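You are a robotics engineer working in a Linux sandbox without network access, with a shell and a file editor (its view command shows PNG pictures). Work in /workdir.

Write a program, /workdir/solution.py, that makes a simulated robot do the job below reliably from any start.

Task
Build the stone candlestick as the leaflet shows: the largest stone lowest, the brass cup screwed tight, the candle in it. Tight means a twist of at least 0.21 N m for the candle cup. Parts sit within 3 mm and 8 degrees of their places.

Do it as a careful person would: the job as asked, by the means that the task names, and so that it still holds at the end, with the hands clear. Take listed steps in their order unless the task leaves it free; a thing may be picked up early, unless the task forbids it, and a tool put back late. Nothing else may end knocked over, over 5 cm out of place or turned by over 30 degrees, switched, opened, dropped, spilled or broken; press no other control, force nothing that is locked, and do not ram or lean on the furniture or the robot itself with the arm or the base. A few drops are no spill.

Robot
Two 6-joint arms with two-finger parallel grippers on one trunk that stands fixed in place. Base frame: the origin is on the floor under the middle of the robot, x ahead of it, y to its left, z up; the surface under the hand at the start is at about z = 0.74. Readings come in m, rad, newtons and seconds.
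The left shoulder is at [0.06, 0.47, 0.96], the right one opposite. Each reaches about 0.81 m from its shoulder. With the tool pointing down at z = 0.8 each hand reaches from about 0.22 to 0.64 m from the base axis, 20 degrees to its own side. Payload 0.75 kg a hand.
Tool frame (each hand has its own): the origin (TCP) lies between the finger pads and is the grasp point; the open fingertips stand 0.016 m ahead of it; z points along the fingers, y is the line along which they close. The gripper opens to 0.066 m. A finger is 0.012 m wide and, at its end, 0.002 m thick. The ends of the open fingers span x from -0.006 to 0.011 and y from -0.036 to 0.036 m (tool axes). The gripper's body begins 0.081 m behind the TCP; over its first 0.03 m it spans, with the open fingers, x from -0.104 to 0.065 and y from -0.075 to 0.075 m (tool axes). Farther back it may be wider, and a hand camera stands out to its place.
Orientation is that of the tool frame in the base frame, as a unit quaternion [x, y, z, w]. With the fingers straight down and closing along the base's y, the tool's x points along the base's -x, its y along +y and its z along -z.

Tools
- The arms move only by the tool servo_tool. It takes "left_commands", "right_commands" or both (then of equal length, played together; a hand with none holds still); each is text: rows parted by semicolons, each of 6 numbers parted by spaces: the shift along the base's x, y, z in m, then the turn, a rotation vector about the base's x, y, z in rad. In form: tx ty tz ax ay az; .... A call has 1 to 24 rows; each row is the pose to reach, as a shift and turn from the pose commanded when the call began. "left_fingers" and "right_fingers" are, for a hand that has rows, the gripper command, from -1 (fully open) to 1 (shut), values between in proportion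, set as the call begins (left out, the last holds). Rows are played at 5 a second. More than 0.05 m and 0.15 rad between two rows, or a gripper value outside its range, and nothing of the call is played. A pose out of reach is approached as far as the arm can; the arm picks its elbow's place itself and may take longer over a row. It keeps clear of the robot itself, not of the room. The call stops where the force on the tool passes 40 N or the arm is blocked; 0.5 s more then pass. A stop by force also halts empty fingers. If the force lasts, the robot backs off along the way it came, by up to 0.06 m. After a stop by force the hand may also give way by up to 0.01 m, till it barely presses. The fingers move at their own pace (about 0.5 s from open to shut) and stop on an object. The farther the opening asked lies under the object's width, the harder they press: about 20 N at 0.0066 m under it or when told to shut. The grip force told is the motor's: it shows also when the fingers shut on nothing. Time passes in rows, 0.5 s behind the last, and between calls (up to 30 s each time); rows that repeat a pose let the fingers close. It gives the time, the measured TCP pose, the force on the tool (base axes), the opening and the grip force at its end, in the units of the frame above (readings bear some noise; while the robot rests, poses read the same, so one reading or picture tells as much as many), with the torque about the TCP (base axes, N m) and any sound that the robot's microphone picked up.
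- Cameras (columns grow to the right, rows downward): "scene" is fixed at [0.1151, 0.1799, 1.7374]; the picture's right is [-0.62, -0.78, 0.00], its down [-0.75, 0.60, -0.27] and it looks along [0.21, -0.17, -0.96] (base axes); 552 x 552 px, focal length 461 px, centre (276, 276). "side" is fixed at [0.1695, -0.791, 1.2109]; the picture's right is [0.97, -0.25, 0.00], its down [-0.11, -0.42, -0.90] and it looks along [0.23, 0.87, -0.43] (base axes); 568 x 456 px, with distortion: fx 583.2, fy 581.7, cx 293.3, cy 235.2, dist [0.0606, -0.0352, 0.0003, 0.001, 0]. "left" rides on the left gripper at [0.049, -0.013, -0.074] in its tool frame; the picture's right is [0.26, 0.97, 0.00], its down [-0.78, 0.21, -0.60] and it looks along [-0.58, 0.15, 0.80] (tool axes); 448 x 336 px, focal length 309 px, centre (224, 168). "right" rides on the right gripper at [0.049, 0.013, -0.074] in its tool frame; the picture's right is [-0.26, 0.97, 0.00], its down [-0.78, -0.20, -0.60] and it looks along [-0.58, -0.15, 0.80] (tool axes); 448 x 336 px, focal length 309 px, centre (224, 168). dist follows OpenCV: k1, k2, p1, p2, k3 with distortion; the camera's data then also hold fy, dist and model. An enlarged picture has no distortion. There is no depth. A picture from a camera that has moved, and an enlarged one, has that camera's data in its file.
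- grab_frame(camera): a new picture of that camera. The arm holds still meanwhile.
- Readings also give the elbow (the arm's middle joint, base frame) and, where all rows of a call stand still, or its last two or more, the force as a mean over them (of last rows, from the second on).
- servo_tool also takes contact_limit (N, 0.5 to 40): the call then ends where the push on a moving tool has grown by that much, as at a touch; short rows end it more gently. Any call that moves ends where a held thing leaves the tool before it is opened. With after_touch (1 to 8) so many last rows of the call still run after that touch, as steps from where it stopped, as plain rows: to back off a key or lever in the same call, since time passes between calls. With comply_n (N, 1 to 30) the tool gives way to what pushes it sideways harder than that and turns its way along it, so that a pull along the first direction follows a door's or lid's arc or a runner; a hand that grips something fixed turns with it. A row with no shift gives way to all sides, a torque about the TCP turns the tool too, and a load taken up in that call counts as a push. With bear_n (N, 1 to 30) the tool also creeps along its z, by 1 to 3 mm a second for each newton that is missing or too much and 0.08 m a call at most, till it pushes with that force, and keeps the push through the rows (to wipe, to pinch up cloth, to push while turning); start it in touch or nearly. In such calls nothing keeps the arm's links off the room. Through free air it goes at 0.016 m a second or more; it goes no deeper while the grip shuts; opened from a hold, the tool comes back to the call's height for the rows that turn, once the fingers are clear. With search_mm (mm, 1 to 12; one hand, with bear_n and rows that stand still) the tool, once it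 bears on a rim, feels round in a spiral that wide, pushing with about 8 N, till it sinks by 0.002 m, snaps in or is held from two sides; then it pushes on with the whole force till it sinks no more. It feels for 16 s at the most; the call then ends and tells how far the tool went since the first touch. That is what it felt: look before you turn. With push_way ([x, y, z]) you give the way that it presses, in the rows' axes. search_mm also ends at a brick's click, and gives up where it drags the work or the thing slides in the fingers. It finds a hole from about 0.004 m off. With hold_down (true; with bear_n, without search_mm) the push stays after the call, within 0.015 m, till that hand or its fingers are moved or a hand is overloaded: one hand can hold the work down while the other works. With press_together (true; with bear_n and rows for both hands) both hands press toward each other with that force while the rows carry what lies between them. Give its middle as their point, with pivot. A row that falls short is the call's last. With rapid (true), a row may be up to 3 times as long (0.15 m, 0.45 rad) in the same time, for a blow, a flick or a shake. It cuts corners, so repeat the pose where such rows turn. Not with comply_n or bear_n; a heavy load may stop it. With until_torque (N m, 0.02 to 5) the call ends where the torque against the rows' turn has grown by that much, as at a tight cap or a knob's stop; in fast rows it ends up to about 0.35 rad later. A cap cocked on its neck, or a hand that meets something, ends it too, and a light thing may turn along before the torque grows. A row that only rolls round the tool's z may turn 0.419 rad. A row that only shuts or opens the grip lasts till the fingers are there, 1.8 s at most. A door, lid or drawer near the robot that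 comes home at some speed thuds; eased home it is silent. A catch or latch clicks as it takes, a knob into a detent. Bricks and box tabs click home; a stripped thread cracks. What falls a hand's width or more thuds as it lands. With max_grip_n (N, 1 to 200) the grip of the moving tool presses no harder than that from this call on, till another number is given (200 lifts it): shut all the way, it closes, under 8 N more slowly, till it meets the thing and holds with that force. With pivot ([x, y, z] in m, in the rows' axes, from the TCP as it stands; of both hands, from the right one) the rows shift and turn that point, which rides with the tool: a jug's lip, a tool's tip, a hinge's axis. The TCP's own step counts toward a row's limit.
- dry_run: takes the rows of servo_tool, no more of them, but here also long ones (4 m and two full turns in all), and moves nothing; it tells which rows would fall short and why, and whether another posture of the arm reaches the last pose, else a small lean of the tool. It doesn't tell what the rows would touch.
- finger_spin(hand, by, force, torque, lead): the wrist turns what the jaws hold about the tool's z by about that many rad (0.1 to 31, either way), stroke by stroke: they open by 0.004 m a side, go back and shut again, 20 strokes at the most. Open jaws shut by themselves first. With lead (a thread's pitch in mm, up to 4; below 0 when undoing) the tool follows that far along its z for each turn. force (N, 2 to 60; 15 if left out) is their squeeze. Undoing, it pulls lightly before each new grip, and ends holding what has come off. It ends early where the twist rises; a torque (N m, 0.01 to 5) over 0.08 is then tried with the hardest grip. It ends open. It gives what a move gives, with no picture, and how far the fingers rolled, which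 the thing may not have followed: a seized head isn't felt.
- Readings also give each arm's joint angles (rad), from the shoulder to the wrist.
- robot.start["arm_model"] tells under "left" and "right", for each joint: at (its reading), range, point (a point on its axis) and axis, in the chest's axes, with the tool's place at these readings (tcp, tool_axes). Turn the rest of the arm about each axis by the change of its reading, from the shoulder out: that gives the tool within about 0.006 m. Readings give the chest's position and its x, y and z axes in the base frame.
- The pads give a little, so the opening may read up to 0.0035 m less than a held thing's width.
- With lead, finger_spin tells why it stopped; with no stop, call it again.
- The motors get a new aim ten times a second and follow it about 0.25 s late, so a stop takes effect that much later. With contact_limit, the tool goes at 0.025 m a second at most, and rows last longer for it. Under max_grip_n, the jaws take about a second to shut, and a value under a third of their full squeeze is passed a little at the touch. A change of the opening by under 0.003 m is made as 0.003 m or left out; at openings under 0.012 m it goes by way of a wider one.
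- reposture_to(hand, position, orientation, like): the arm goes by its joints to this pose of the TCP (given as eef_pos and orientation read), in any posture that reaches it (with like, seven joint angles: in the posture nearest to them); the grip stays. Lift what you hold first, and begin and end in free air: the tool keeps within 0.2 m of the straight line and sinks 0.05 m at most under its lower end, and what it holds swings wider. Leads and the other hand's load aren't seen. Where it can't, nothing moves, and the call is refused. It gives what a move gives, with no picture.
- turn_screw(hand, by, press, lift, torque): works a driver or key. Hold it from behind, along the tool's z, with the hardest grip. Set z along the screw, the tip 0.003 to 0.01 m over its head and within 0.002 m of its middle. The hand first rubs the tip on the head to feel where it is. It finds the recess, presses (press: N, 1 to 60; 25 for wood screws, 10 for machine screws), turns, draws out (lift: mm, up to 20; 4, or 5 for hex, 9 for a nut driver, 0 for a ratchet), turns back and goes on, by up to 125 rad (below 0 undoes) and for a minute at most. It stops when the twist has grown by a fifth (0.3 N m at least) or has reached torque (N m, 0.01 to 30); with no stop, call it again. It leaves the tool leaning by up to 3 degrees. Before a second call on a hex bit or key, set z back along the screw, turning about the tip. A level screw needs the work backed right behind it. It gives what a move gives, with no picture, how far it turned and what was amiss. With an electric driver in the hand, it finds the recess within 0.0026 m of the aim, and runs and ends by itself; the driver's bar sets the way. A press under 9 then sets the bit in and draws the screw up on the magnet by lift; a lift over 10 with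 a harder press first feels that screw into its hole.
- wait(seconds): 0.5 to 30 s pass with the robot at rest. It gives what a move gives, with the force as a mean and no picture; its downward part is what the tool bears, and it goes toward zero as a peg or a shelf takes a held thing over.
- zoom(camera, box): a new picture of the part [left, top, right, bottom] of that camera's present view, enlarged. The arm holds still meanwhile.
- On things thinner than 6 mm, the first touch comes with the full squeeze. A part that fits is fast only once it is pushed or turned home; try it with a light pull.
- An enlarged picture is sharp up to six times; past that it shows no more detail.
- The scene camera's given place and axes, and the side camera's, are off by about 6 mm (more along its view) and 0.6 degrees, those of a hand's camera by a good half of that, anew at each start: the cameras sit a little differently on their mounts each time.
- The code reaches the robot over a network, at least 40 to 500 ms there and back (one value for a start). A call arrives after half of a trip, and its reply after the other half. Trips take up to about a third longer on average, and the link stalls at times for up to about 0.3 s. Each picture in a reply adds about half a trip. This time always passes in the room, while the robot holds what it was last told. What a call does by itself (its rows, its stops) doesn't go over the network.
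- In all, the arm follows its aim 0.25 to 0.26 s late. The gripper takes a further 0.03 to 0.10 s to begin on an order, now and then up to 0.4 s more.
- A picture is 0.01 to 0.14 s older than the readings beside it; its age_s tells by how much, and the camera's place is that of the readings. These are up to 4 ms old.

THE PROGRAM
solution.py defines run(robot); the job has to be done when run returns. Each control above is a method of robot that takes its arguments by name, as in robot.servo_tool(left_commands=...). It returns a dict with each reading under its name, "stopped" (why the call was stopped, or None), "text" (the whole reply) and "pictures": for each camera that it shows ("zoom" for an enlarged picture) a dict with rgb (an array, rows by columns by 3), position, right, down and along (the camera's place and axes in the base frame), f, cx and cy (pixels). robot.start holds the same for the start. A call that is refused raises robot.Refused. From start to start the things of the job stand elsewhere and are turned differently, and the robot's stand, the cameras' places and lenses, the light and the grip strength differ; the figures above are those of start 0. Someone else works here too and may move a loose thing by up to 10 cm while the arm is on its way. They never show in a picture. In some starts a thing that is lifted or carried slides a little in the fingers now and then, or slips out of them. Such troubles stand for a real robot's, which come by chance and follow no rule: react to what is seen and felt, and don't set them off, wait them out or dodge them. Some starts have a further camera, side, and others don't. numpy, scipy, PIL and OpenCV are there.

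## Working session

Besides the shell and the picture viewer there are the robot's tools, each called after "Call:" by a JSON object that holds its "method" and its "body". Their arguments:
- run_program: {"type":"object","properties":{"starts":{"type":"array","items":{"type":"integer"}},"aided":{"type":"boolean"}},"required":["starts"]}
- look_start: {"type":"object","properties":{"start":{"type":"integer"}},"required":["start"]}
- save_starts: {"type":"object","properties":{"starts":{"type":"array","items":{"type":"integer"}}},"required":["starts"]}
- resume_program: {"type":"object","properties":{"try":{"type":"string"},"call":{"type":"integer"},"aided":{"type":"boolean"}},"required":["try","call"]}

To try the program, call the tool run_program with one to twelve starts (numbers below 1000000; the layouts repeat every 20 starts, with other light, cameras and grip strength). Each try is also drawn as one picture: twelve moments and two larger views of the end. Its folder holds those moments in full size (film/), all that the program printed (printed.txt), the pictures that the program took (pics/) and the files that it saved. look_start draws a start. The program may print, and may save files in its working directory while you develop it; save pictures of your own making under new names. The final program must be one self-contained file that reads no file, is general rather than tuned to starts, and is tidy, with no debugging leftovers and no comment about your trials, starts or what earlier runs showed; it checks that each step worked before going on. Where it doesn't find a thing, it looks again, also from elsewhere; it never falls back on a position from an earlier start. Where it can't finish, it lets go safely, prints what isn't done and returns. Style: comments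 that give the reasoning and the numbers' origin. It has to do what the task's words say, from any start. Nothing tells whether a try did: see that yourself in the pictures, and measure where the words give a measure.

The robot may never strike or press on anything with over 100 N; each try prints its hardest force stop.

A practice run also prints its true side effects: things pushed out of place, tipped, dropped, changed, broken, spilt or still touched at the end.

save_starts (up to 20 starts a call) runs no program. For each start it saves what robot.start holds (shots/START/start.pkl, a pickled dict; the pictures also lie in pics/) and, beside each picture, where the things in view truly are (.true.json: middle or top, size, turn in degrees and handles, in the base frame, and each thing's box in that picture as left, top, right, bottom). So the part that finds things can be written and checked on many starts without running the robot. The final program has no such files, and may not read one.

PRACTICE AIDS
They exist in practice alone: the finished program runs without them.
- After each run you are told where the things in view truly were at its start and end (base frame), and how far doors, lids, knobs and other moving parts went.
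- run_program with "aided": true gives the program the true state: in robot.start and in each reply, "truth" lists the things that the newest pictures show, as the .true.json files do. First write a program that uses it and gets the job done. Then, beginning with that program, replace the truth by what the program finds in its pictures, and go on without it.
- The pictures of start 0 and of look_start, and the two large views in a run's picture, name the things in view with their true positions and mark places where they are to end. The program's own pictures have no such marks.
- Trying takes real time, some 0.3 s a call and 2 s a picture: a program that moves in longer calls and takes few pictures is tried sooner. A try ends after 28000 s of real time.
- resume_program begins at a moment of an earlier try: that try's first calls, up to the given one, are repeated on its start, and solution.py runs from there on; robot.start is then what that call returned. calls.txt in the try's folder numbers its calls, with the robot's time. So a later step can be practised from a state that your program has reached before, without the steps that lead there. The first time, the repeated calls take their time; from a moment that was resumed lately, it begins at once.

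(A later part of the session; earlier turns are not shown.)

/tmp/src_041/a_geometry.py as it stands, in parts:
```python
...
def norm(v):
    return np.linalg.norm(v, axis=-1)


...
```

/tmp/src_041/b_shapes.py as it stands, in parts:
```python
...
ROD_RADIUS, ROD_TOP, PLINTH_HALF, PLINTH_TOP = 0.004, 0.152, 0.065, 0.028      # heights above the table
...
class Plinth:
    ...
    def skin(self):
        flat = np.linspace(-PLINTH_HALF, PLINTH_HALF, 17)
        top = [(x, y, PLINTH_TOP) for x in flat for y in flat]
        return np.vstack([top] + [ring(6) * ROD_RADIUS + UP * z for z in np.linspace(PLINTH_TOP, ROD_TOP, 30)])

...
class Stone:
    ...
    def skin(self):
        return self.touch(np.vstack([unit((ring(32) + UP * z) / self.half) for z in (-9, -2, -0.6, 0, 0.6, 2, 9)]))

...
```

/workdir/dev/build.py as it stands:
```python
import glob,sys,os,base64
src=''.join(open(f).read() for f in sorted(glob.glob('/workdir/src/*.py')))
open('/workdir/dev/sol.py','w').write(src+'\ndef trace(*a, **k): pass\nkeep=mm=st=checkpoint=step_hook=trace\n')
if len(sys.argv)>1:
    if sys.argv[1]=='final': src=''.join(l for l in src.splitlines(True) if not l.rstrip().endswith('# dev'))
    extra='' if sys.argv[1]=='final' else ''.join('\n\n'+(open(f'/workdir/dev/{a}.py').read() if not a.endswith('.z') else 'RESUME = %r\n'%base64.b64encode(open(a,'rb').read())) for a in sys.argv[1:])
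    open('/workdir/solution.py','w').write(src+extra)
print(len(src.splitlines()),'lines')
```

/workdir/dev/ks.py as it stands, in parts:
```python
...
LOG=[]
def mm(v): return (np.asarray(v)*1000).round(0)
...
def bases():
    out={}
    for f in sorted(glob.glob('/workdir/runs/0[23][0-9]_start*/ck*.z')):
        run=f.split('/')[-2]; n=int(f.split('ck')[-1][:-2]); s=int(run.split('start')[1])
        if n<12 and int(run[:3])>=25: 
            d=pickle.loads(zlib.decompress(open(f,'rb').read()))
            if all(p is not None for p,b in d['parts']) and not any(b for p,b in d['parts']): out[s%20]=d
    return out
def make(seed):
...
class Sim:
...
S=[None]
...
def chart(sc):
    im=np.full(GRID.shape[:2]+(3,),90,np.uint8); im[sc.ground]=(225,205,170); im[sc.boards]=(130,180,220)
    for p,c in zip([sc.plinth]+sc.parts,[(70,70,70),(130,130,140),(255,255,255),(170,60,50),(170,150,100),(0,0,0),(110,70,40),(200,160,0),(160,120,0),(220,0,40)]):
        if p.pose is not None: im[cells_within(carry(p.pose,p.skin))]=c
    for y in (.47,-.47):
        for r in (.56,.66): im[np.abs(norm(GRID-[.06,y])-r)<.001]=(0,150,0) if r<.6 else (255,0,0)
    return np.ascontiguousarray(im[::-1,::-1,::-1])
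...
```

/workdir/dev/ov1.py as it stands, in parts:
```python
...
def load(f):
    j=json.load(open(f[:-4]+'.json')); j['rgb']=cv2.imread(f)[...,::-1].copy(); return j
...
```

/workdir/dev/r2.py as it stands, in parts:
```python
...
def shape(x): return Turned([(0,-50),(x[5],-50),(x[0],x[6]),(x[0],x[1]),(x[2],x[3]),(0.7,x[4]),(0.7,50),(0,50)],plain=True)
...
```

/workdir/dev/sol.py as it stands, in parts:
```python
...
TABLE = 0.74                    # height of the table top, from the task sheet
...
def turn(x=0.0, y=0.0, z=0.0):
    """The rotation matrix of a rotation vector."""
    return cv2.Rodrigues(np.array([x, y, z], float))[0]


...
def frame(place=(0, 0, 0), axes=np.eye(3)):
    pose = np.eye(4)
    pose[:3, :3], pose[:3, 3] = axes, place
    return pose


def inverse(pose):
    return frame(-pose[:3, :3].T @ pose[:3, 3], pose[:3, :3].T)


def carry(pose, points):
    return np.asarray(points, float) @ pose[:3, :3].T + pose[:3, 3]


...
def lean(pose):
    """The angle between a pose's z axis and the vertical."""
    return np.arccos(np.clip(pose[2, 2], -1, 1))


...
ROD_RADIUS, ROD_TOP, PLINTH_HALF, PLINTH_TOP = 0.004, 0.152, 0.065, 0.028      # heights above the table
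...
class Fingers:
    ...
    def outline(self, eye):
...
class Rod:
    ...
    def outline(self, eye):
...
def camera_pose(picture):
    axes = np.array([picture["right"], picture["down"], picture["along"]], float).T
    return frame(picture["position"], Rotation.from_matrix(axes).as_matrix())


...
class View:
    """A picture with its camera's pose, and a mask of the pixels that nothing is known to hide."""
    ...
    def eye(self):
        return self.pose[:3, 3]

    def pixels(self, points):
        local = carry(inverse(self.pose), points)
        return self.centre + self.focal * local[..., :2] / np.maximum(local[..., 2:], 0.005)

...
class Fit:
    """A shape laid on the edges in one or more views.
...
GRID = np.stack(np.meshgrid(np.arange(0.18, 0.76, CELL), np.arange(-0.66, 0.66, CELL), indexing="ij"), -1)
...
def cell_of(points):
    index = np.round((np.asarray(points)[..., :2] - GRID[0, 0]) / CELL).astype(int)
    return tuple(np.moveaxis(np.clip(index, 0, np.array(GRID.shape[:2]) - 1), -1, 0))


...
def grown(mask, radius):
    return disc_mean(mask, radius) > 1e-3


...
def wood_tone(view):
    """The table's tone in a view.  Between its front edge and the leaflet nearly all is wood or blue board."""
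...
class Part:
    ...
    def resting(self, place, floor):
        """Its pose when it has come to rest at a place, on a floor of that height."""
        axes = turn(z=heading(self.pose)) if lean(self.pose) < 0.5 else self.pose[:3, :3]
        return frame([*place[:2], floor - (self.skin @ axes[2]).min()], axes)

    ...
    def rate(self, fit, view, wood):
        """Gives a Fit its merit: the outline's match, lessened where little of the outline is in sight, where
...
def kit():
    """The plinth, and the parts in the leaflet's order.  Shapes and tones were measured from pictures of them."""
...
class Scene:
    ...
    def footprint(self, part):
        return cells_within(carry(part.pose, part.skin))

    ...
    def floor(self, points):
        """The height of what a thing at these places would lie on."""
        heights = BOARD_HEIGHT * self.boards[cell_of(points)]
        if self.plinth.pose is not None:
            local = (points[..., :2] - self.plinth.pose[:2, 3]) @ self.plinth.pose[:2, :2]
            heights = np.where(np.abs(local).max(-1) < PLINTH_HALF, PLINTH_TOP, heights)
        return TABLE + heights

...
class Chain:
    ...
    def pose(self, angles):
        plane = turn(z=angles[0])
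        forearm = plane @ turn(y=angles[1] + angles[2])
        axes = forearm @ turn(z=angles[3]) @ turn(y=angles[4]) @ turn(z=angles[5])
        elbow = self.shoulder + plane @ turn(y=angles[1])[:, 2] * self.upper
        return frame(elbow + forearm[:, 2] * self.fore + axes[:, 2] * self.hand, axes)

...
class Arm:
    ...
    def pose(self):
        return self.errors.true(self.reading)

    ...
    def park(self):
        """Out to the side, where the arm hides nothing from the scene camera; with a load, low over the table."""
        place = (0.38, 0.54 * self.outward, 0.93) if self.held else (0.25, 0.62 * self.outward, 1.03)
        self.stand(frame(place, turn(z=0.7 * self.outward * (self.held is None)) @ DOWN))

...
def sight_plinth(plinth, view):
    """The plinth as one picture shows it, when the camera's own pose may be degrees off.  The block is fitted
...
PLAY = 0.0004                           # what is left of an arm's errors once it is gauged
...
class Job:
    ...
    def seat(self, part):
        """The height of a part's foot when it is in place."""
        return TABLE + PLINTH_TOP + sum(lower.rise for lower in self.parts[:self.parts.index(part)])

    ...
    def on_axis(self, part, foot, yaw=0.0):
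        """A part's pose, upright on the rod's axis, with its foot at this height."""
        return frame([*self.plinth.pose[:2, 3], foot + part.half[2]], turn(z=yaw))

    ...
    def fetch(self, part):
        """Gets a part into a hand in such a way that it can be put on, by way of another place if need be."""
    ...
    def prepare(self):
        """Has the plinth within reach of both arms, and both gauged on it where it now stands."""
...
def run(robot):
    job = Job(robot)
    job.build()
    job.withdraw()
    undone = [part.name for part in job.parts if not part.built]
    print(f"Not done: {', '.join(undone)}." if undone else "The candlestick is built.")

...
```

View /tmp/b.png

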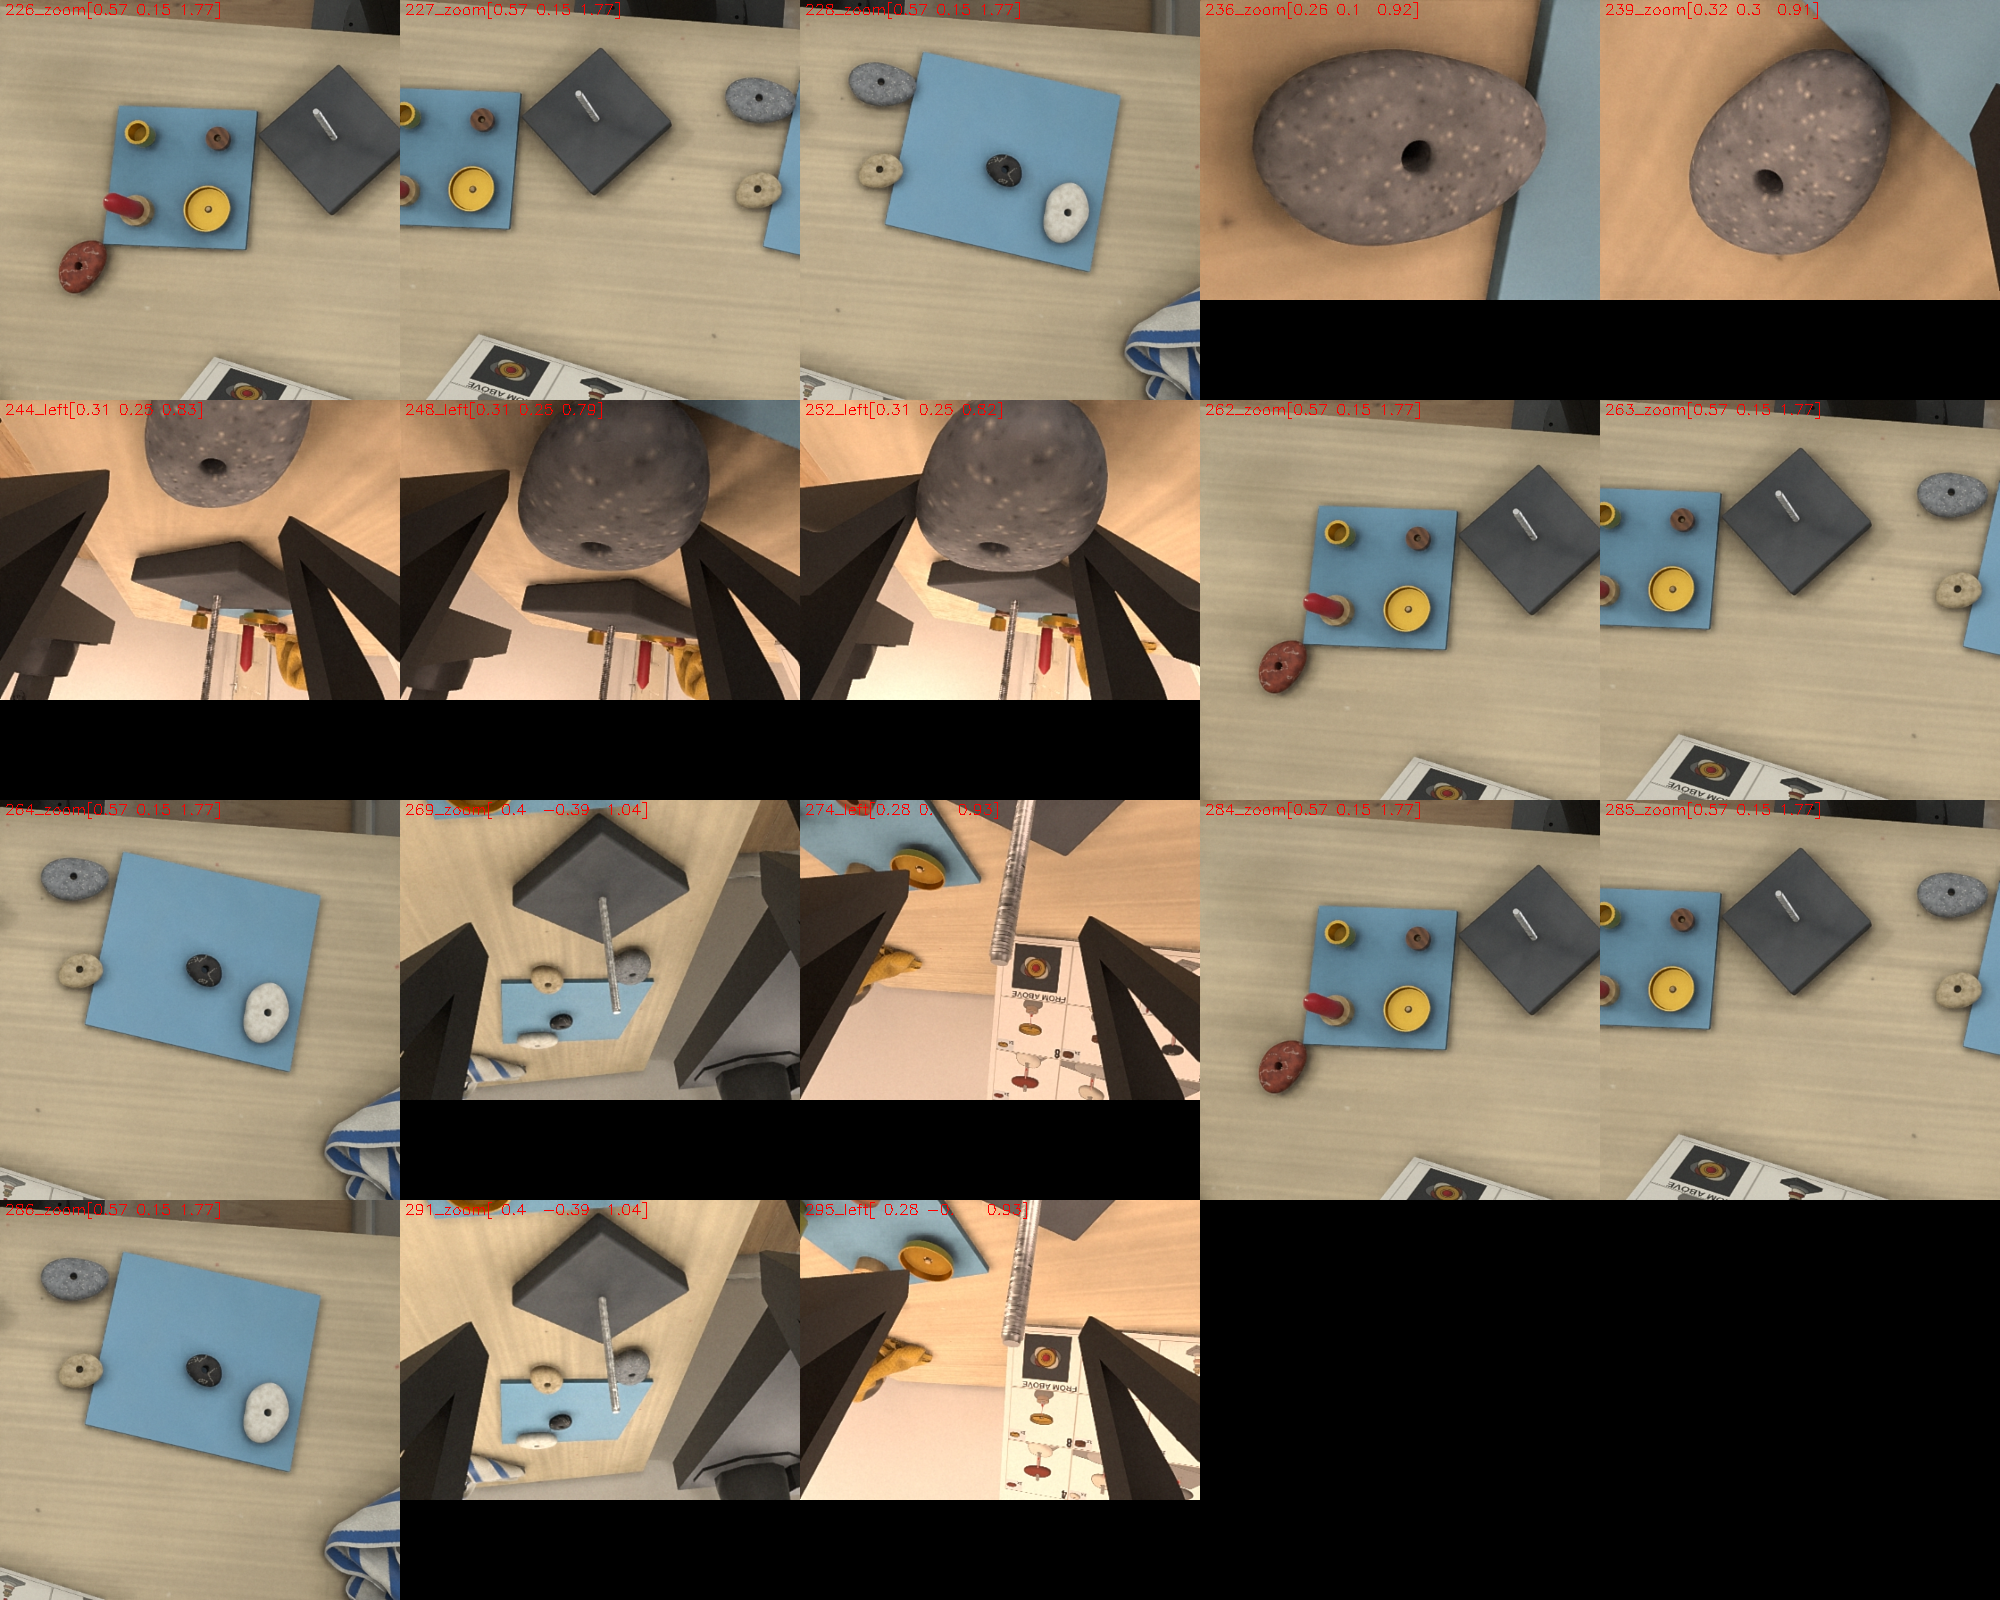

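```bash
cd /workdir; ls runs/042_start426/pics | grep png | tail -75 | tr '\n' ' '; echo; cat dev/ks.py; cat dev/x12.py; cat src/c_vision2_kit.py | cut -c1-200
```

```text
320_zoom.png 324_zoom.png 327_zoom.png 331_left.png 334_left.png 338_left.png 343_left.png 345_zoom.png 346_zoom.png 349_zoom.png 350_zoom.png 351_left.png 354_left.png 356_left.png 359_left.png 364_zoom.png 371_zoom.png 374_zoom.png 377_right.png 382_right.png 386_right.png 397_zoom.png 398_zoom.png 399_zoom.png 403_zoom.png 409_zoom.png 414_zoom.png 424_zoom.png 425_zoom.png 426_zoom.png 430_zoom.png 436_zoom.png 442_zoom.png 451_zoom.png 452_zoom.png 453_zoom.png 457_zoom.png 464_zoom.png 467_zoom.png 476_zoom.png 477_zoom.png 478_zoom.png 482_zoom.png 489_zoom.png 494_zoom.png 503_zoom.png 504_zoom.png 505_zoom.png 509_zoom.png 516_zoom.png 521_zoom.png 530_zoom.png 531_zoom.png 532_zoom.png 537_zoom.png 543_zoom.png 547_zoom.png 554_zoom.png 555_zoom.png 556_zoom.png 560_zoom.png 567_zoom.png 572_zoom.png 581_zoom.png 582_zoom.png 583_zoom.png 587_zoom.png 594_zoom.png 599_zoom.png 608_zoom.png 609_zoom.png 610_zoom.png 614_zoom.png 621_zoom.png 626_zoom.png 
"""kinematic simulation of the planner on random layouts: ks.py first last"""
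import sys,pickle,time,glob,zlib; sys.path.insert(0,'/workdir/dev')
import sol
from sol import *
np.set_printoptions(precision=2,suppress=True,linewidth=200)
LOG=[]
def mm(v): return (np.asarray(v)*1000).round(0)
sol.mm=mm
sol.trace=lambda *a: LOG.append(' '.join(str(x) for x in a))
sol.traceback=__import__('traceback')
BASES=None
def bases():
    out={}
    for f in sorted(glob.glob('/workdir/runs/0[23][0-9]_start*/ck*.z')):
        run=f.split('/')[-2]; n=int(f.split('ck')[-1][:-2]); s=int(run.split('start')[1])
        if n<12 and int(run[:3])>=25: 
            d=pickle.loads(zlib.decompress(open(f,'rb').read()))
            if all(p is not None for p,b in d['parts']) and not any(b for p,b in d['parts']): out[s%20]=d
    return out
def make(seed):
    global BASES
    BASES=BASES or bases()
    rng=np.random.default_rng(seed); keys=sorted(BASES); d=BASES[keys[seed%len(keys)]]
    class R: start=d['start']; Refused=KeyError
    job=Job(R()); sc=job.scene; boards,ground,clutter=d['maps']
    P=[p for p,b in d['parts']]; fb=np.mean([P[k][:2,3] for k in (6,9)],0)
    by=np.round((np.array([rng.uniform(.35,.49),rng.uniform(-.35,-.15)])-fb)/CELL).astype(int); sh=np.r_[by*CELL,0]
    M=np.float32([[1,0,by[1]],[0,1,by[0]]])
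    sc.boards,sc.ground=(cv2.warpAffine(m.astype(np.uint8),M,m.shape[::-1],flags=0,borderMode=cv2.BORDER_REPLICATE)>0 for m in (boards,ground))
    sc.clutter=[clutter[0]]+[c+sh for c in clutter[1:]]
    for p,q in zip([job.plinth]+job.parts,P): p.pose=shifted(q,sh)
    def shuffle(p,r,spin=True):
        was=p.pose
        for _ in range(50):
            a=rng.uniform(0,6.28); place=was[:3,3]+r*np.sqrt(rng.random())*np.array([np.cos(a),np.sin(a),0])
            p.pose=frame(place,turn(z=rng.uniform(-3,3))); f=sc.footprint(p)
            if p is job.plinth: ok=not (grown(f,.004)&(sc.boards|~sc.ground|sc.taken(p))).any()
            else: ok=not (grown(f,.004)&(~sc.ground|sc.taken(p))).any() and sc.boards[f].std()==0; p.pose=p.resting(place,sc.floor(place))
            if ok and .27<place[0]<.62: return
        p.pose=was
    shuffle(job.plinth,.06)
    for p in job.parts[:5]:
        if rng.random()<.5: shuffle(p,.08)
    if rng.random()<.3: shuffle(job.plinth,.1)
    job.off=rng.normal(0,.01,2); job.rng=rng
    return job
class Sim:
    def __init__(s,job): s.job=job; s.bad=[]; s.calls=0
S=[None]
def servo(self,steps,gap=None,**o):
    S[0].calls+=1; r=self.reading
    if gap is not None: self.gap=gap if gap>0 else (waist(self.held,self.grip[1,:3])[1] if self.held else .007)
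    for st in steps:
        p=nudged(r,np.asarray(st)); a=self.chain.angles(p)
        if norm(self.chain.pose(a)[:3,3]-p[:3,3])>.02 or a[4]>2.25 or abs(a[5])>3.06 or abs(a[3])>3.06: S[0].bad.append('limit %s %s %s'%(self.side,mm(p[:3,3]),a))
    self.reading=self.chain.pose(self.chain.angles(p))
    return {'stopped':None}
Arm.servo=servo
def land(self,target,*a): self.reading=self.errors.reading(target); return True
Arm.land=land; Arm.rise=lambda s,h,st: s.sink(-h,st); Arm.wiggle=lambda *a:None
_travel=Arm.travel
def travel(self,target,within=.004,gap=None):
    rows=[]; f=Arm.follow
    def follow(s,readings,gap=None): rows.extend(readings); f(s,readings,gap)
    Arm.follow=follow
    r0=self.room(self.pose,self.gap,self.scene.obstacles(self.held))
    try: _travel(self,target,within,gap)
    finally: Arm.follow=f
    ob=self.scene.obstacles(self.held); rooms=[self.room(self.errors.true(r),self.gap,ob) for r in rows[::2]]
    if rooms and min(rooms)<=0 and r0>0: S[0].bad.append('touch %s to %s'%(self.side,mm(target[:3,3])))
    oth=self.other; a=self.chain.angles(self.reading)
Arm.travel=travel
def gauge(arm):
    v=viewpoints(arm,arm.scene.plinth.pose[:3,3]+UP*.05,6,(.24,.34),1.5,TABLE+ROD_TOP+.06,lambda pose: arm.chain.angles(pose)*[2,2,1,1.5,1.5,.7])
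    if len(v)<5: S[0].bad.append('gauge %s %d views'%(arm.side,len(v)))
    if len(v)<4: raise Trouble('few views')
    for p in v: arm.travel(p,.02,WIDE_OPEN)
    arm.park(); vals=np.zeros(17); vals[:6]=S[0].job.rng.normal(0,1,6)*Errors.usual[:6]*.8 if not arm.errors.values.any() else arm.errors.values[:6]; vals[12:14]=S[0].job.off
    arm.errors=Errors(arm.chain,arm.errors.told_mount,vals)
sol.gauge=gauge
def examine(arm,part):
    v=viewpoints(arm,part.pose[:3,3],2,(.17,.22),.7,part.pose[2,3]+.06,lambda pose: pose[:3,:3]@arm.errors.mount[:3,2])
    if not v: raise Trouble('no look')
    for p in v: arm.travel(p,.02,WIDE_OPEN)
sol.examine=examine
def grasp(arm,part,grip,across=0):
    t=part.pose@inverse(grip); arm.travel(shifted(t,UP*.03),.008,opening(part,grip)); arm.land(t)
    arm.held,arm.grip,part.pose,part.handled=part,grip,None,True; arm.fingers(0.)
sol.grasp=grasp
sol.in_hand=lambda arm: arm.pose@arm.grip
def sight(self,arm):
    P=self.posts(arm.other)
    if len(P)<2: S[0].bad.append('one post '+arm.other.side)
    for p in P: arm.other.stand(p)
    return np.zeros(3)
Job.sight=sight
def on_rod(self,part,w):
    if not self.started(part): return False
    part.built=self.tight or part is not self.cup
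    if part.built: part.pose=self.on_axis(part,self.seat(part),heading(part.pose)); self.plinth.shape.built=min(self.seat(part)+part.rise-TABLE,ROD_TOP)
    return True
Job.on_rod=on_rod; Job.stroke=lambda s,a:.4
def look_round(self):
    for a in self.arms: a.park()
Job.look_round=look_round
def slide(self,spot):
    cost,arm,(before,start,end,after)=self.towing(spot); sol.trace('slide',arm.side,mm(spot))
    if arm not in self.gauged: return self.gauge(arm)
    arm.other.park(); arm.travel(before,gap=WIDE_OPEN); arm.land(after)
    self.scene.move_plinth(shifted(self.plinth.pose,(end-start)[:3,3])); self.look_round()
Job.slide=slide
def chart(sc):
    im=np.full(GRID.shape[:2]+(3,),90,np.uint8); im[sc.ground]=(225,205,170); im[sc.boards]=(130,180,220)
    for p,c in zip([sc.plinth]+sc.parts,[(70,70,70),(130,130,140),(255,255,255),(170,60,50),(170,150,100),(0,0,0),(110,70,40),(200,160,0),(160,120,0),(220,0,40)]):
        if p.pose is not None: im[cells_within(carry(p.pose,p.skin))]=c
    for y in (.47,-.47):
        for r in (.56,.66): im[np.abs(norm(GRID-[.06,y])-r)<.001]=(0,150,0) if r<.6 else (255,0,0)
    return np.ascontiguousarray(im[::-1,::-1,::-1])
def one(seed):
    import io,contextlib
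    job=make(seed); S[0]=Sim(job); LOG.clear(); t=time.time(); p0=mm(job.plinth.pose[:2,3]); out=io.StringIO()
    with contextlib.redirect_stdout(out): job.build()
    un=[p.name for p in job.parts if not p.built]; c=lambda k:sum(k in l for l in LOG)
    print(seed,'FAIL '+un[0] if un else 'ok',p0,mm(job.plinth.pose[:2,3]),'down',c('put down'),'rake',c(' rake'),'maxcost',max([float(l.split('cost ')[1].split()[0]) for l in LOG if ' take' in l and 'cost' in l] or [0]),'%.0fs'%(time.time()-t),set(out.getvalue().splitlines()) or '',len(S[0].bad) or '',[b[:70] for b in S[0].bad[:2]] or '',flush=True)
    return job
if __name__=='__main__':
    for seed in range(int(sys.argv[1]),int(sys.argv[2])): one(seed)
    if len(sys.argv)>3: print('\n'.join(l[:150] for l in LOG if not l.startswith('  '))); cv2.imwrite('/tmp/a.png',chart(make(seed).scene))
def main(job):
    """drop each fitting on purpose and see whether it is got into a hand fit for putting on again"""
    import os
    rng = np.random.default_rng(int(os.getcwd().split('start')[-1]) if 'start' in os.getcwd() and os.getcwd().split('start')[-1].isdigit() else int(time.time()))
    job.look_round()
    for _ in range(3):
        try: job.prepare(); break
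        except Trouble as e: trace('TROUBLE', e); job.look_round()
    for part in job.parts[5:][::-1]:
        trace('==', part.name); dropped = False; unsure = False; ok = False
        for attempt in range(5):
            try:
                if unsure: job.recover(part)
                unsure = False; checkpoint(job)
                if part.pose is None: job.hunt(part)
                if not dropped:
                    arm = job.fetch(part); dropped = True
                    cost, yaw = job.seating(arm, part, arm.grip)
                    end = job.on_axis(part, job.entry(part) + .035, yaw) @ inverse(arm.grip)
                    way = arm.swing(arm.pose, end, .02); k = int(len(way) * rng.uniform(.15, .75)) + 1
                    arm.steer(shifted(arm.pose, UP * .04), .01)
                    way = arm.swing(arm.pose, end, .02)
                    arm.follow(way[:k]); trace('DROP from', mm((arm.pose @ arm.grip)[:3, 3])); arm.held = None
                    arm.follow(way[k:k + 3] or way[-1:], WIDE_OPEN); arm.fingers(WIDE_OPEN)
                    job.look_round(); t = SPY[0].truth.get(part.name); trace('LANDED', t and (t['centre'], t['tilt']), 'seen', None if part.pose is None else (mm(part.pose[:3, 3]), np.degrees(lean(part.pose)).round()))
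                    checkpoint(job)
                    if part.pose is None: job.hunt(part)
                arm = job.fetch(part)
                cost, yaw = job.seating(arm, part, arm.grip)
                arm.other.stand(job.posts(arm.other)[0])
                arm.travel(job.on_axis(part, job.entry(part) + .035, yaw) @ inverse(arm.grip), .008); in_hand(arm); job.watch(arm.other)
                t = SPY[0].truth.get(part.name); trace('RECOVERED', part.name, 'truth tilt', t and t['tilt']); ok = True
                job.put_down(arm); break
            except MISHAPS as e:
                trace('TROUBLE', e, '' if isinstance(e, Trouble) else traceback.format_exc()); unsure = True
                if ok: break
        if not ok: trace('NOT RECOVERED', part.name)
        if unsure:
            with contextlib.suppress(*MISHAPS): job.recover(part)


def kit():
    """The plinth, and the parts in the leaflet's order.  Shapes and tones were measured from pictures of them."""
    def stone(name, tone, spread, half, waves):
        return Part(name, Stone(half, waves), tone, spread, half[2] / 1000 + BOARD_HEIGHT / 2)

    brass = (-0.6, 0.15, 0.75), (0.9, 0.35, 0.3)
    return Part("plinth", Plinth(), (-0.65, -0.10, -0.19), (0.17, 0.06, 0.06), 0.0), [
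        stone("grey stone", (-0.27, -0.1, -0.19), (0.15, 0.05, 0.06), (44.1, 28.1, 12),
              (1002, 0, 21, -15, -2, 4, 26, 24, -3, -2, -5, 1, 1, -2)),
        stone("white stone", (0.14, -0.06, -0.11), (0.12, 0.05, 0.05), (38.5, 26.6, 11),
              (996, 0, -24, -14, 2, -3, 18, -18, 5, 0, -11, 9, -3, 1)),
        stone("red stone", (-0.68, 0.47, 0), (0.25, 0.15, 0.08), (33.7, 23.5, 10.5),
              (1001, 0, 26, 9, -4, 0, 2, -38, -1, 0, 3, 0, 3, 1)),
        stone("tan stone", (-0.11, 0.01, 0.03), (0.15, 0.05, 0.06), (28.7, 21.5, 9.5),
              (1000, 0, 18, 31, -2, 4, 14, 31, 1, -1, -2, 3, 2, -2)),
        stone("black stone", (-1, -0.08, -0.17), (0.25, 0.08, 0.08), (23.6, 19, 9),
              (1000, 0, -13, -22, -3, 2, 7, 36, -2, 0, -6, 3, 3, -1)),
        Part("collar", Turned([(4.35, -5), (13.9, -5), (13.9, 5), (4.35, 5)]),
             (-0.7, 0.2, 0.04), (0.28, 0.1, 0.08), 0.021, dip=0.002),
        Part("drip dish", Turned([(4.35, -4.5), (25.3, -4.5), (27, 4.5), (25.3, 4.5), (24.2, -2.4), (4.35, -2.4)]),
             *brass, 0.0205, hold=0.0035, dip=0.004, rise=0.0021),
        Part("cup", Turned([(0, -17), (8.8, -17), (8.8, -4.2), (14.1, -4.2), (14.2, 17), (10.75, 17), (10.75, -3),
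                            (0, -3)]), *brass, 0.025, hold=0.007, rise=0.014),
        Part("candle", Turned([(0, -50), (9.35, -50), (10.4, -45.4), (10.4, 32), (3.8, 42.2), (0.7, 44.4), (0.7, 50),
                               (0, 50)], plain=True), (-0.9, 0.95, -0.24), (0.35, 0.25, 0.12), 0.058, hold=-0.002)]
```

```bash
cd /workdir; python3 dev/build.py >/dev/null; cat > dev/m1.py <<'E'
"""offline: on_rod on a saved picture of a final run.  m1.py"""
import sys,json; sys.path.insert(0,'/workdir/dev')
import sol
from sol import *
np.set_printoptions(precision=3,suppress=True)
def view_of(path):
    j=json.load(open(path[:-4]+'.json')); j['rgb']=cv2.imread(path)[...,::-1].copy()
    if 'f' not in j: print(j.keys())
    return View(j,camera_pose(j))
def anchored(path,plinth):
    v=view_of(path); fit=sight_plinth(plinth,v); v.pose=plinth.pose@inverse(fit.pose)@v.pose; return v,fit.match
if __name__=='__main__':
    plinth,parts=kit(); plinth.pose=frame([.362,-.026,TABLE],turn(z=np.radians(48)))
    for n in (269,291,311):
        v,m=anchored(f'runs/042_start429/pics/{n}_zoom.png',plinth); part=parts[0]; wood=wood_tone(v); out=[]
        for foot,yaw in itertools.product(np.arange(TABLE+PLINTH_TOP,TABLE+ROD_TOP,.004),np.arange(8)*np.pi/4):
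            f=part.rate(Fit(part.shape,frame([*plinth.pose[:2,3],foot+part.half[2]],turn(z=yaw)),[v],[.0004,.0004,.002,.02,.02,.2],.003,PLAY/2),v,wood); out.append(f)
        b=max(out,key=lambda f:f.match+f.merit); print(n,round(m,2),round(b.match,2),round(b.merit,2),b.pose[:3,3],np.degrees(lean(b.pose)).round(),b.seen)
        im=v.rgb[...,::-1].copy()
        for p in v.pixels(carry(b.pose,part.shape.outline(carry(inverse(b.pose),v.eye))[0])): cv2.circle(im,tuple(p.astype(int)),1,(0,0,255),-1)
        cv2.imwrite(f'/tmp/o{n}.png',im)
E
python3 dev/m1.py; python3 - <<'E'
import cv2,numpy as np
ims=[cv2.resize(cv2.imread(f),(560,420)) for f in ['/tmp/o269.png','/tmp/o291.png']+['/workdir/runs/042_start426/pics/%s.png'%n for n in ('386_right','403_zoom','409_zoom','414_zoom')]]
cv2.imwrite('/tmp/a.png',np.vstack([np.hstack(ims[:3]),np.hstack(ims[3:])]))
E
```

```text
269 0.97 0.51 0.41 [ 0.361 -0.026  0.842] 2.0 88
291 0.96 0.57 0.47 [ 0.361 -0.026  0.844] 2.0 88
311 0.97 0.5 0.39 [ 0.361 -0.026  0.842] 1.0 88
```

View /tmp/a.png

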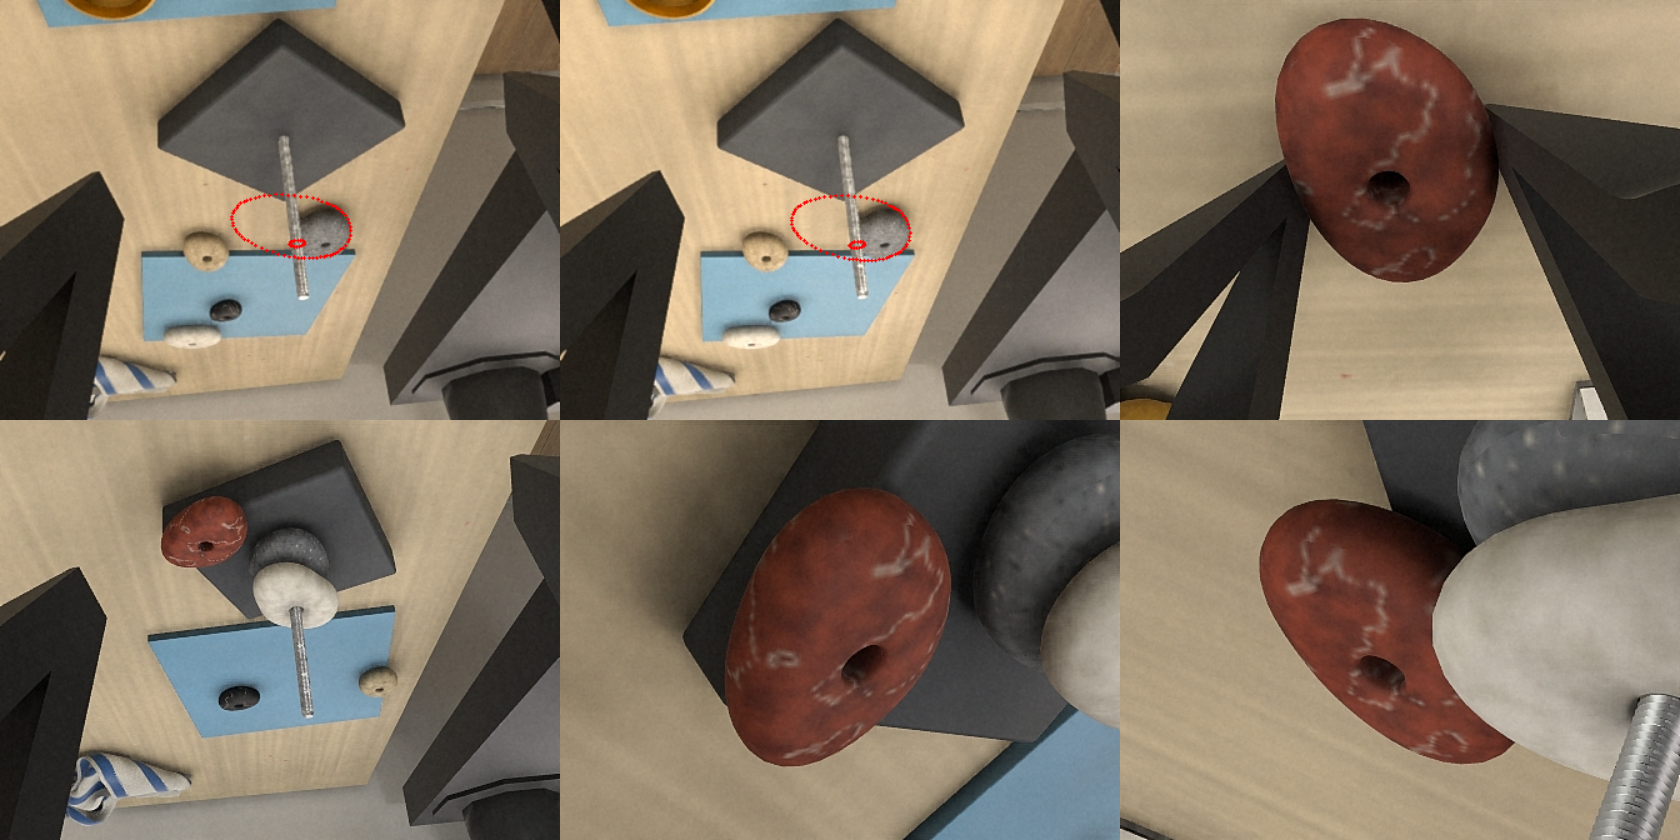

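```bash
cd /workdir; nproc; grep -n "PLINTH_HALF\b\|^TABLE\|ROD_TOP *=" src/b_shapes.py src/a_geometry.py | head -5; sed -n '/^class Plinth/,/^class Rod/p' src/b_shapes.py; grep -h "on rod" runs/0{29,34,40}_start*/trace.txt | awk '{k=$4; if ($5=="stone"||$5=="dish") {s=$6+$7} else {s=$5+$6}; a[k]=a[k]" "sprintf("%.1f",s)} END {for (k in a) print k, a[k]}' | while read k r; do echo $k $(echo $r | tr ' ' '\n' | sort -n | head -14); done
cat > dev/kd.py <<'E'
"""kinematic simulation of the recovery of a fallen part: kd.py first last [v]"""
from ks import *
import ks, io, contextlib
from multiprocessing import Pool
def fallen(seed):
    job=make(seed); S[0]=Sim(job); rng=job.rng; sc=job.scene; LOG.clear()
    with contextlib.redirect_stdout(io.StringIO()):
        try: job.prepare()
        except Trouble: return None
    k=int(rng.choice([0,1,1,2,2,3,3,4,4,5,6,7,8])); kind=rng.choice(['top','top','beside','lean','any'])
    for p in job.parts[:k]:
        p.pose=job.on_axis(p,job.seat(p),rng.uniform(-3.2,3.2)); p.built=p.handled=True; job.plinth.shape.built=min(job.seat(p)+p.rise-TABLE,ROD_TOP)
    job.tight=k>7; part=job.parts[k]; part.handled=True; P=job.plinth.pose; part.pose=None
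    others=np.any([sc.footprint(p) for p in job.parts[k+1:]]+[~sc.ground],0); block=sc.footprint(job.plinth)
    stack=sc.footprint(job.parts[0]) if k else norm(GRID-P[:2,3])<.005
    if kind=='lean' and k not in (0,1,2,3,4,6): kind='beside'
    for _ in range(3000):
        axes=turn(z=rng.uniform(-3.2,3.2))@(turn(y=np.pi/2) if k>6 else np.eye(3)); part.pose=frame(axes=axes)
        if kind=='top':
            place=carry(P,np.r_[rng.uniform(-1,1,2)*(PLINTH_HALF-.004),0]); part.pose=part.resting(place,TABLE+PLINTH_TOP)
            if not (sc.footprint(part)&(stack|others)).any(): break
        elif kind=='lean':
            side=P@frame(axes=turn(z=rng.integers(4)*np.pi/2)); t=rng.uniform(.35,.9); ax=side[:3,:3]@turn(y=t)@axes; z=TABLE-(part.skin@ax[2]).min(); y=rng.uniform(-.05,.05)
            for x in np.arange(.12,.04,-.001):
                part.pose=frame([*carry(side,np.array([x,y,0]))[:2],z],ax); L=carry(inverse(side),carry(part.pose,part.skin))
                hit=(L[:,0]<PLINTH_HALF)&(L[:,2]<PLINTH_TOP)&(np.abs(L[:,1])<PLINTH_HALF)
                if hit.any(): break
            if L[hit,2].min()>PLINTH_TOP-.004 and L[:,0].min()<PLINTH_HALF-.002 and not (sc.footprint(part)&(stack|others)).any(): break
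        else:
            place=P[:3,3]+np.r_[rng.uniform(-1,1,2)*(.14 if kind=='beside' else np.array([.2,.35])),0]; part.pose=part.resting(place,sc.floor(place)); f=sc.footprint(part)
            if not (f&(block|others)).any() and place[0]>.25 and (kind=='any' or (grown(f,.012)&block).any()): break
    else: return None
    return job,part,kind
def two(seed):
    r=fallen(seed)
    if r is None: return seed,None
    job,part,kind=r; LOG.clear(); t=time.time(); rel=mm((part.pose-job.plinth.pose)[:2,3]); S[0].bad.clear(); im=chart(job.scene); why=''
    for a in job.arms: a.park()
    try: job.fetch(part); ok=True
    except Trouble as e: ok=False; why=str(e)
    c=lambda k:sum(k in l for l in LOG)
    return seed,dict(ok=ok,part=part.name,kind=kind,rel=rel,rake=c(' rake'),down=c('put down'),t=time.time()-t,why=why,bad=S[0].bad[:2],im=im,plinth=job.plinth.pose[:2,3],log=list(LOG))
if __name__=='__main__':
    ks.BASES=bases()
    with Pool() as p: R=[(s,r) for s,r in p.map(two,range(int(sys.argv[1]),int(sys.argv[2])),1) if r]
    pickle.dump(R,open('/tmp/kd.pkl','wb'))
    for kind in ('top','lean','beside','any'):
        for grp in ('stone','other'):
            q=[r for s,r in R if r['kind']==kind and ('stone' in r['part'])==(grp=='stone')]
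            if q: print(kind,grp,'%d/%d'%(sum(r['ok'] for r in q),len(q)),'raked',sum(r['rake']>0 for r in q),'maxt %.0f'%max(r['t'] for r in q),'touch',sum(bool(r['bad']) for r in q))
    F=[(s,r) for s,r in R if not r['ok']]; ims=[]
    for s,r in F[:24]:
        i,j=cell_of(r['plinth']); im=np.pad(r['im'],((100,100),(100,100),(0,0))); i,j=GRID.shape[0]-1-i+100,GRID.shape[1]-1-j+100
        im=cv2.resize(im[i-100:i+100,j-100:j+100],(300,300),interpolation=0); cv2.putText(im,'%d %s %s r%d'%(s,r['part'][:5],r['kind'],r['rake']),(2,14),0,.5,(0,0,255),1); ims.append(im)
    if len(sys.argv)>3: print('\n'.join('%d %s %s %s rake %d down %d %s'%(s,r['part'],r['kind'],r['rel'],r['rake'],r['down'],r['why'][:24]) for s,r in F))
    while len(ims)%6 or not ims: ims.append(np.zeros((300,300,3),np.uint8))
    cv2.imwrite('/tmp/a.png',np.vstack([np.hstack(ims[i:i+6]) for i in range(0,len(ims),6)]))
E
cd dev; export OMP_NUM_THREADS=1 OPENBLAS_NUM_THREADS=1; time timeout 560 python3 kd.py 0 120
```

```text
2
src/b_shapes.py:8:ROD_RADIUS, ROD_TOP, PLINTH_HALF, PLINTH_TOP = 0.004, 0.152, 0.065, 0.028      # heights above the table
src/b_shapes.py:80:    corners = box((bevel - PLINTH_HALF,) * 2 + (0.002 + bevel,), (PLINTH_HALF - bevel,) * 2 + (PLINTH_TOP - bevel,))
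src/b_shapes.py:81:    half = np.array([PLINTH_HALF, PLINTH_HALF, 0.0])
src/b_shapes.py:87:        flat = np.linspace(-PLINTH_HALF, PLINTH_HALF, 17)
src/a_geometry.py:20:TABLE = 0.74                    # height of the table top, from the task sheet
class Plinth:
    """The slate block, which stands 2 mm off the table, with its rod; the origin lies on the table under the rod."""
    bevel = 0.003
    corners = box((bevel - PLINTH_HALF,) * 2 + (0.002 + bevel,), (PLINTH_HALF - bevel,) * 2 + (PLINTH_TOP - bevel,))
    half = np.array([PLINTH_HALF, PLINTH_HALF, 0.0])

    def __init__(self, built=PLINTH_TOP):
        self.built = built              # the height up to which parts cover the rod

    def skin(self):
        flat = np.linspace(-PLINTH_HALF, PLINTH_HALF, 17)
        top = [(x, y, PLINTH_TOP) for x in flat for y in flat]
        return np.vstack([top] + [ring(6) * ROD_RADIUS + UP * z for z in np.linspace(PLINTH_TOP, ROD_TOP, 30)])

    def outline(self, eye):
        block = joined([(*block_outline(self.corners, eye, 0.005, self.bevel), LIT)])
        return tuple(map(np.concatenate, zip(block, Rod(self.built + 0.004, 0.004).outline(eye))))


class Stone:
    """A drilled pebble; the origin is the middle of its hole, z runs along the hole and y across its least width.

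    A convex body is given by how far it reaches in each direction.  Seen from above, that is an ellipse's reach
    times a Fourier series (waves: the factors of cos 0, sin 0, cos a, sin a, ... in thousandths).  Seen from the
    side, all five stones have the same profile: a polynomial in the direction's steepness, from 0 to 1.
    """
    profile, mouth = (-1.62, 4.62, -5.38, 2.36, 0, 1), 0.00487

    def __init__(self, half, waves):
        self.half, self.waves = np.array(half) / 1000, (np.reshape(waves, (-1, 2)) @ [0.001, -0.001j])[::-1]

    def reach(self, directions):
        x, y, z = np.moveaxis(directions * self.half, -1, 0)
        plan = np.hypot(x, y) * np.polyval(self.waves, np.exp(1j * np.arctan2(y, x))).real
        return np.hypot(plan, z) * np.polyval(self.profile, np.arctan2(np.abs(z), plan) * 2 / np.pi)

    def touch(self, directions):
        """The surface points that have these normals: the gradient of the reach."""
        steps = np.eye(3) * 1e-4
        return (self.reach(directions[:, None] + steps) - self.reach(directions[:, None] - steps)) / 2e-4

    def skin(self):
        return self.touch(np.vstack([unit((ring(32) + UP * z) / self.half) for z in (-9, -2, -0.6, 0, 0.6, 2, 9)]))

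    def outline(self, eye):
        # Normals are spread evenly on the sphere that the ellipsoid is a stretched copy of, then leaned toward
        # the eye until their tangent planes pass through it.
        toward = unit(eye / self.half)
        around = ring(72) @ turn_between(UP, toward).T
        leaning = np.zeros((len(around), 1))
        for _ in range(4):
            normals = (around + leaning * toward) / self.half
            leaning = leaning + ((self.reach(normals) - normals @ eye) / norm(eye / self.half))[:, None]
        normals = unit((around + leaning * toward) / self.half)
        pieces = [(self.touch(normals), normals, RIM)]
        if abs(unit(eye)[2]) > 0.35:        # seen more flatly, the hole's mouth is a mere shade
            out = ring(16)
            rim = out * self.mouth + UP * (self.half[2] - 0.0004) * np.sign(eye[2])
            pieces.append((rim, edge_normals(rim, np.cross(UP, out), -out, eye), HOLE))
        return joined(pieces)


class Turned:
    """A turned part, given by its cross-section: corners (radius, height) in mm, anticlockwise, about an origin
    on the axis at half height.  Of a plain part only the silhouette counts; from above, a socket may hide its foot."""
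    cell = 0.0001

    def __init__(self, section, plain=False):
        self.section, self.plain = np.array(section) / 1000, plain
        self.half = np.array([self.section[:, 0].max()] * 2 + [self.section[:, 1].max()])
        self.solid = np.zeros((int(2 * self.half[2] / self.cell) + 5, int(self.half[0] / self.cell) + 5), np.uint8)
        cv2.fillPoly(self.solid, [np.round(self.cells(self.section)).astype(np.int32)], 1)
        self.solid = cv2.erode(self.solid, np.ones((3, 3)))

    def cells(self, places):
        return (places + [0, self.half[2]]) / self.cell + [0, 1]

    def reach(self, directions):
        return (np.stack([norm(directions[..., :2]), directions[..., 2]], -1) @ self.section.T).max(-1)

    def skin(self):
        ends = zip(self.section, np.roll(self.section, 1, 0))
        places = np.vstack([np.linspace(a, b, int(norm(b - a) / 0.006) + 1, endpoint=False) for a, b in ends])
        return np.vstack([ring(int(radius / 0.001) + 1) * radius + UP * height for radius, height in places])

    def in_sight(self, points, eye):
        path = points[:, None] + unit(eye - points)[:, None] * np.geomspace(0.0004, 0.07, 50)[:, None]
        cells = self.cells(np.stack([norm(path[..., :2]), path[..., 2]], -1)).round().astype(int)
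        cells = np.clip(cells, 0, np.array(self.solid.shape[::-1]) - 1)
        return ~self.solid[cells[..., 1], cells[..., 0]].any(1)

    def outline(self, eye):
        sides = np.roll(self.section, -1, 0) - self.section
        faces = unit(sides[:, ::-1] * [1, -1])      # outward normals of the sides that begin at each corner
        pieces = []
        for (radius, height), side, face, last in zip(self.section, sides, faces, np.roll(faces, 1, 0)):
            if radius > 0.003 and not (self.plain and height < 0 < eye[2]):
                out = ring(max(int(radius / 0.00035), 24))
                points = out * radius + UP * height
                facing = [((out * f[0] + UP * f[1]) * (eye - points)).sum(-1) > 0 for f in (face, last)]
                keep = (facing[0] != facing[1]) if self.plain else (facing[0] | facing[1])
                points, out = points[keep], out[keep]
                pieces.append((points, edge_normals(points, np.cross(UP, out), out, eye)))
            # An outer wall's silhouette lies where its normal is square to the line of sight.
            cosine = (radius + face[1] * (height - eye[2]) / max(face[0], 1e-6)) / max(norm(eye[:2]), 1e-6)
            if face[0] > 0.1 and radius > 0.003 and abs(cosine) < 0.95:
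                count = np.clip(int(norm(side) / 0.002), 1, 12)     # a long shaft must not outweigh its ends
                along = [radius, height] + np.outer((np.arange(count) + 0.5) / count, side)
                for angle in np.arctan2(eye[1], eye[0]) + np.arccos(cosine) * np.array([-1, 1]):
                    basis = np.array([[np.cos(angle), np.sin(angle), 0], UP])
                    pieces.append((along @ basis, np.tile(face @ basis, (count, 1))))
        points, normals, kinds = joined([(*piece, RIM) for piece in pieces])
        keep = self.in_sight(points, eye)
        return points[keep], normals[keep], kinds[keep]
red 0.7 1.5 1.5 1.5 1.6 1.6 1.6 1.6 1.6 1.6 1.6 1.6 1.6 1.6
grey 0.5 0.5 0.5 0.6 0.7 1.2 1.2 1.2 1.3 1.3 1.3 1.3 1.3 1.3
white 0.7 1.5 1.6 1.6 1.7 1.7 1.7 1.7 1.7 1.7 1.7 1.7 1.8 1.8
drip 1.3 1.3 1.3 1.4 1.4 1.4 1.4 1.4 1.4 1.4 1.4 1.4 1.4 1.4
tan 0.6 0.6 1.3 1.4 1.4 1.4 1.5 1.6 1.6 1.6 1.6 1.6 1.6 1.6
candle 1.5 1.6 1.6 1.6 1.6 1.6 1.6 1.6 1.6 1.6 1.6 1.6 1.6 1.7
cup 0.4 0.4 0.5 1.2 1.2 1.2 1.2 1.2 1.2 1.2 1.2 1.2 1.2 1.2
black 0.3 0.4 0.5 0.5 1.5 1.5 1.6 1.6 1.6 1.6 1.6 1.6 1.6 1.6
collar 1.0 1.0 1.0 1.0 1.0 1.1 1.1 1.1 1.1 1.1 1.1 1.1 1.1 1.1
real	9m20.035s
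user	0m0.870s
sys	0m0.218s
```

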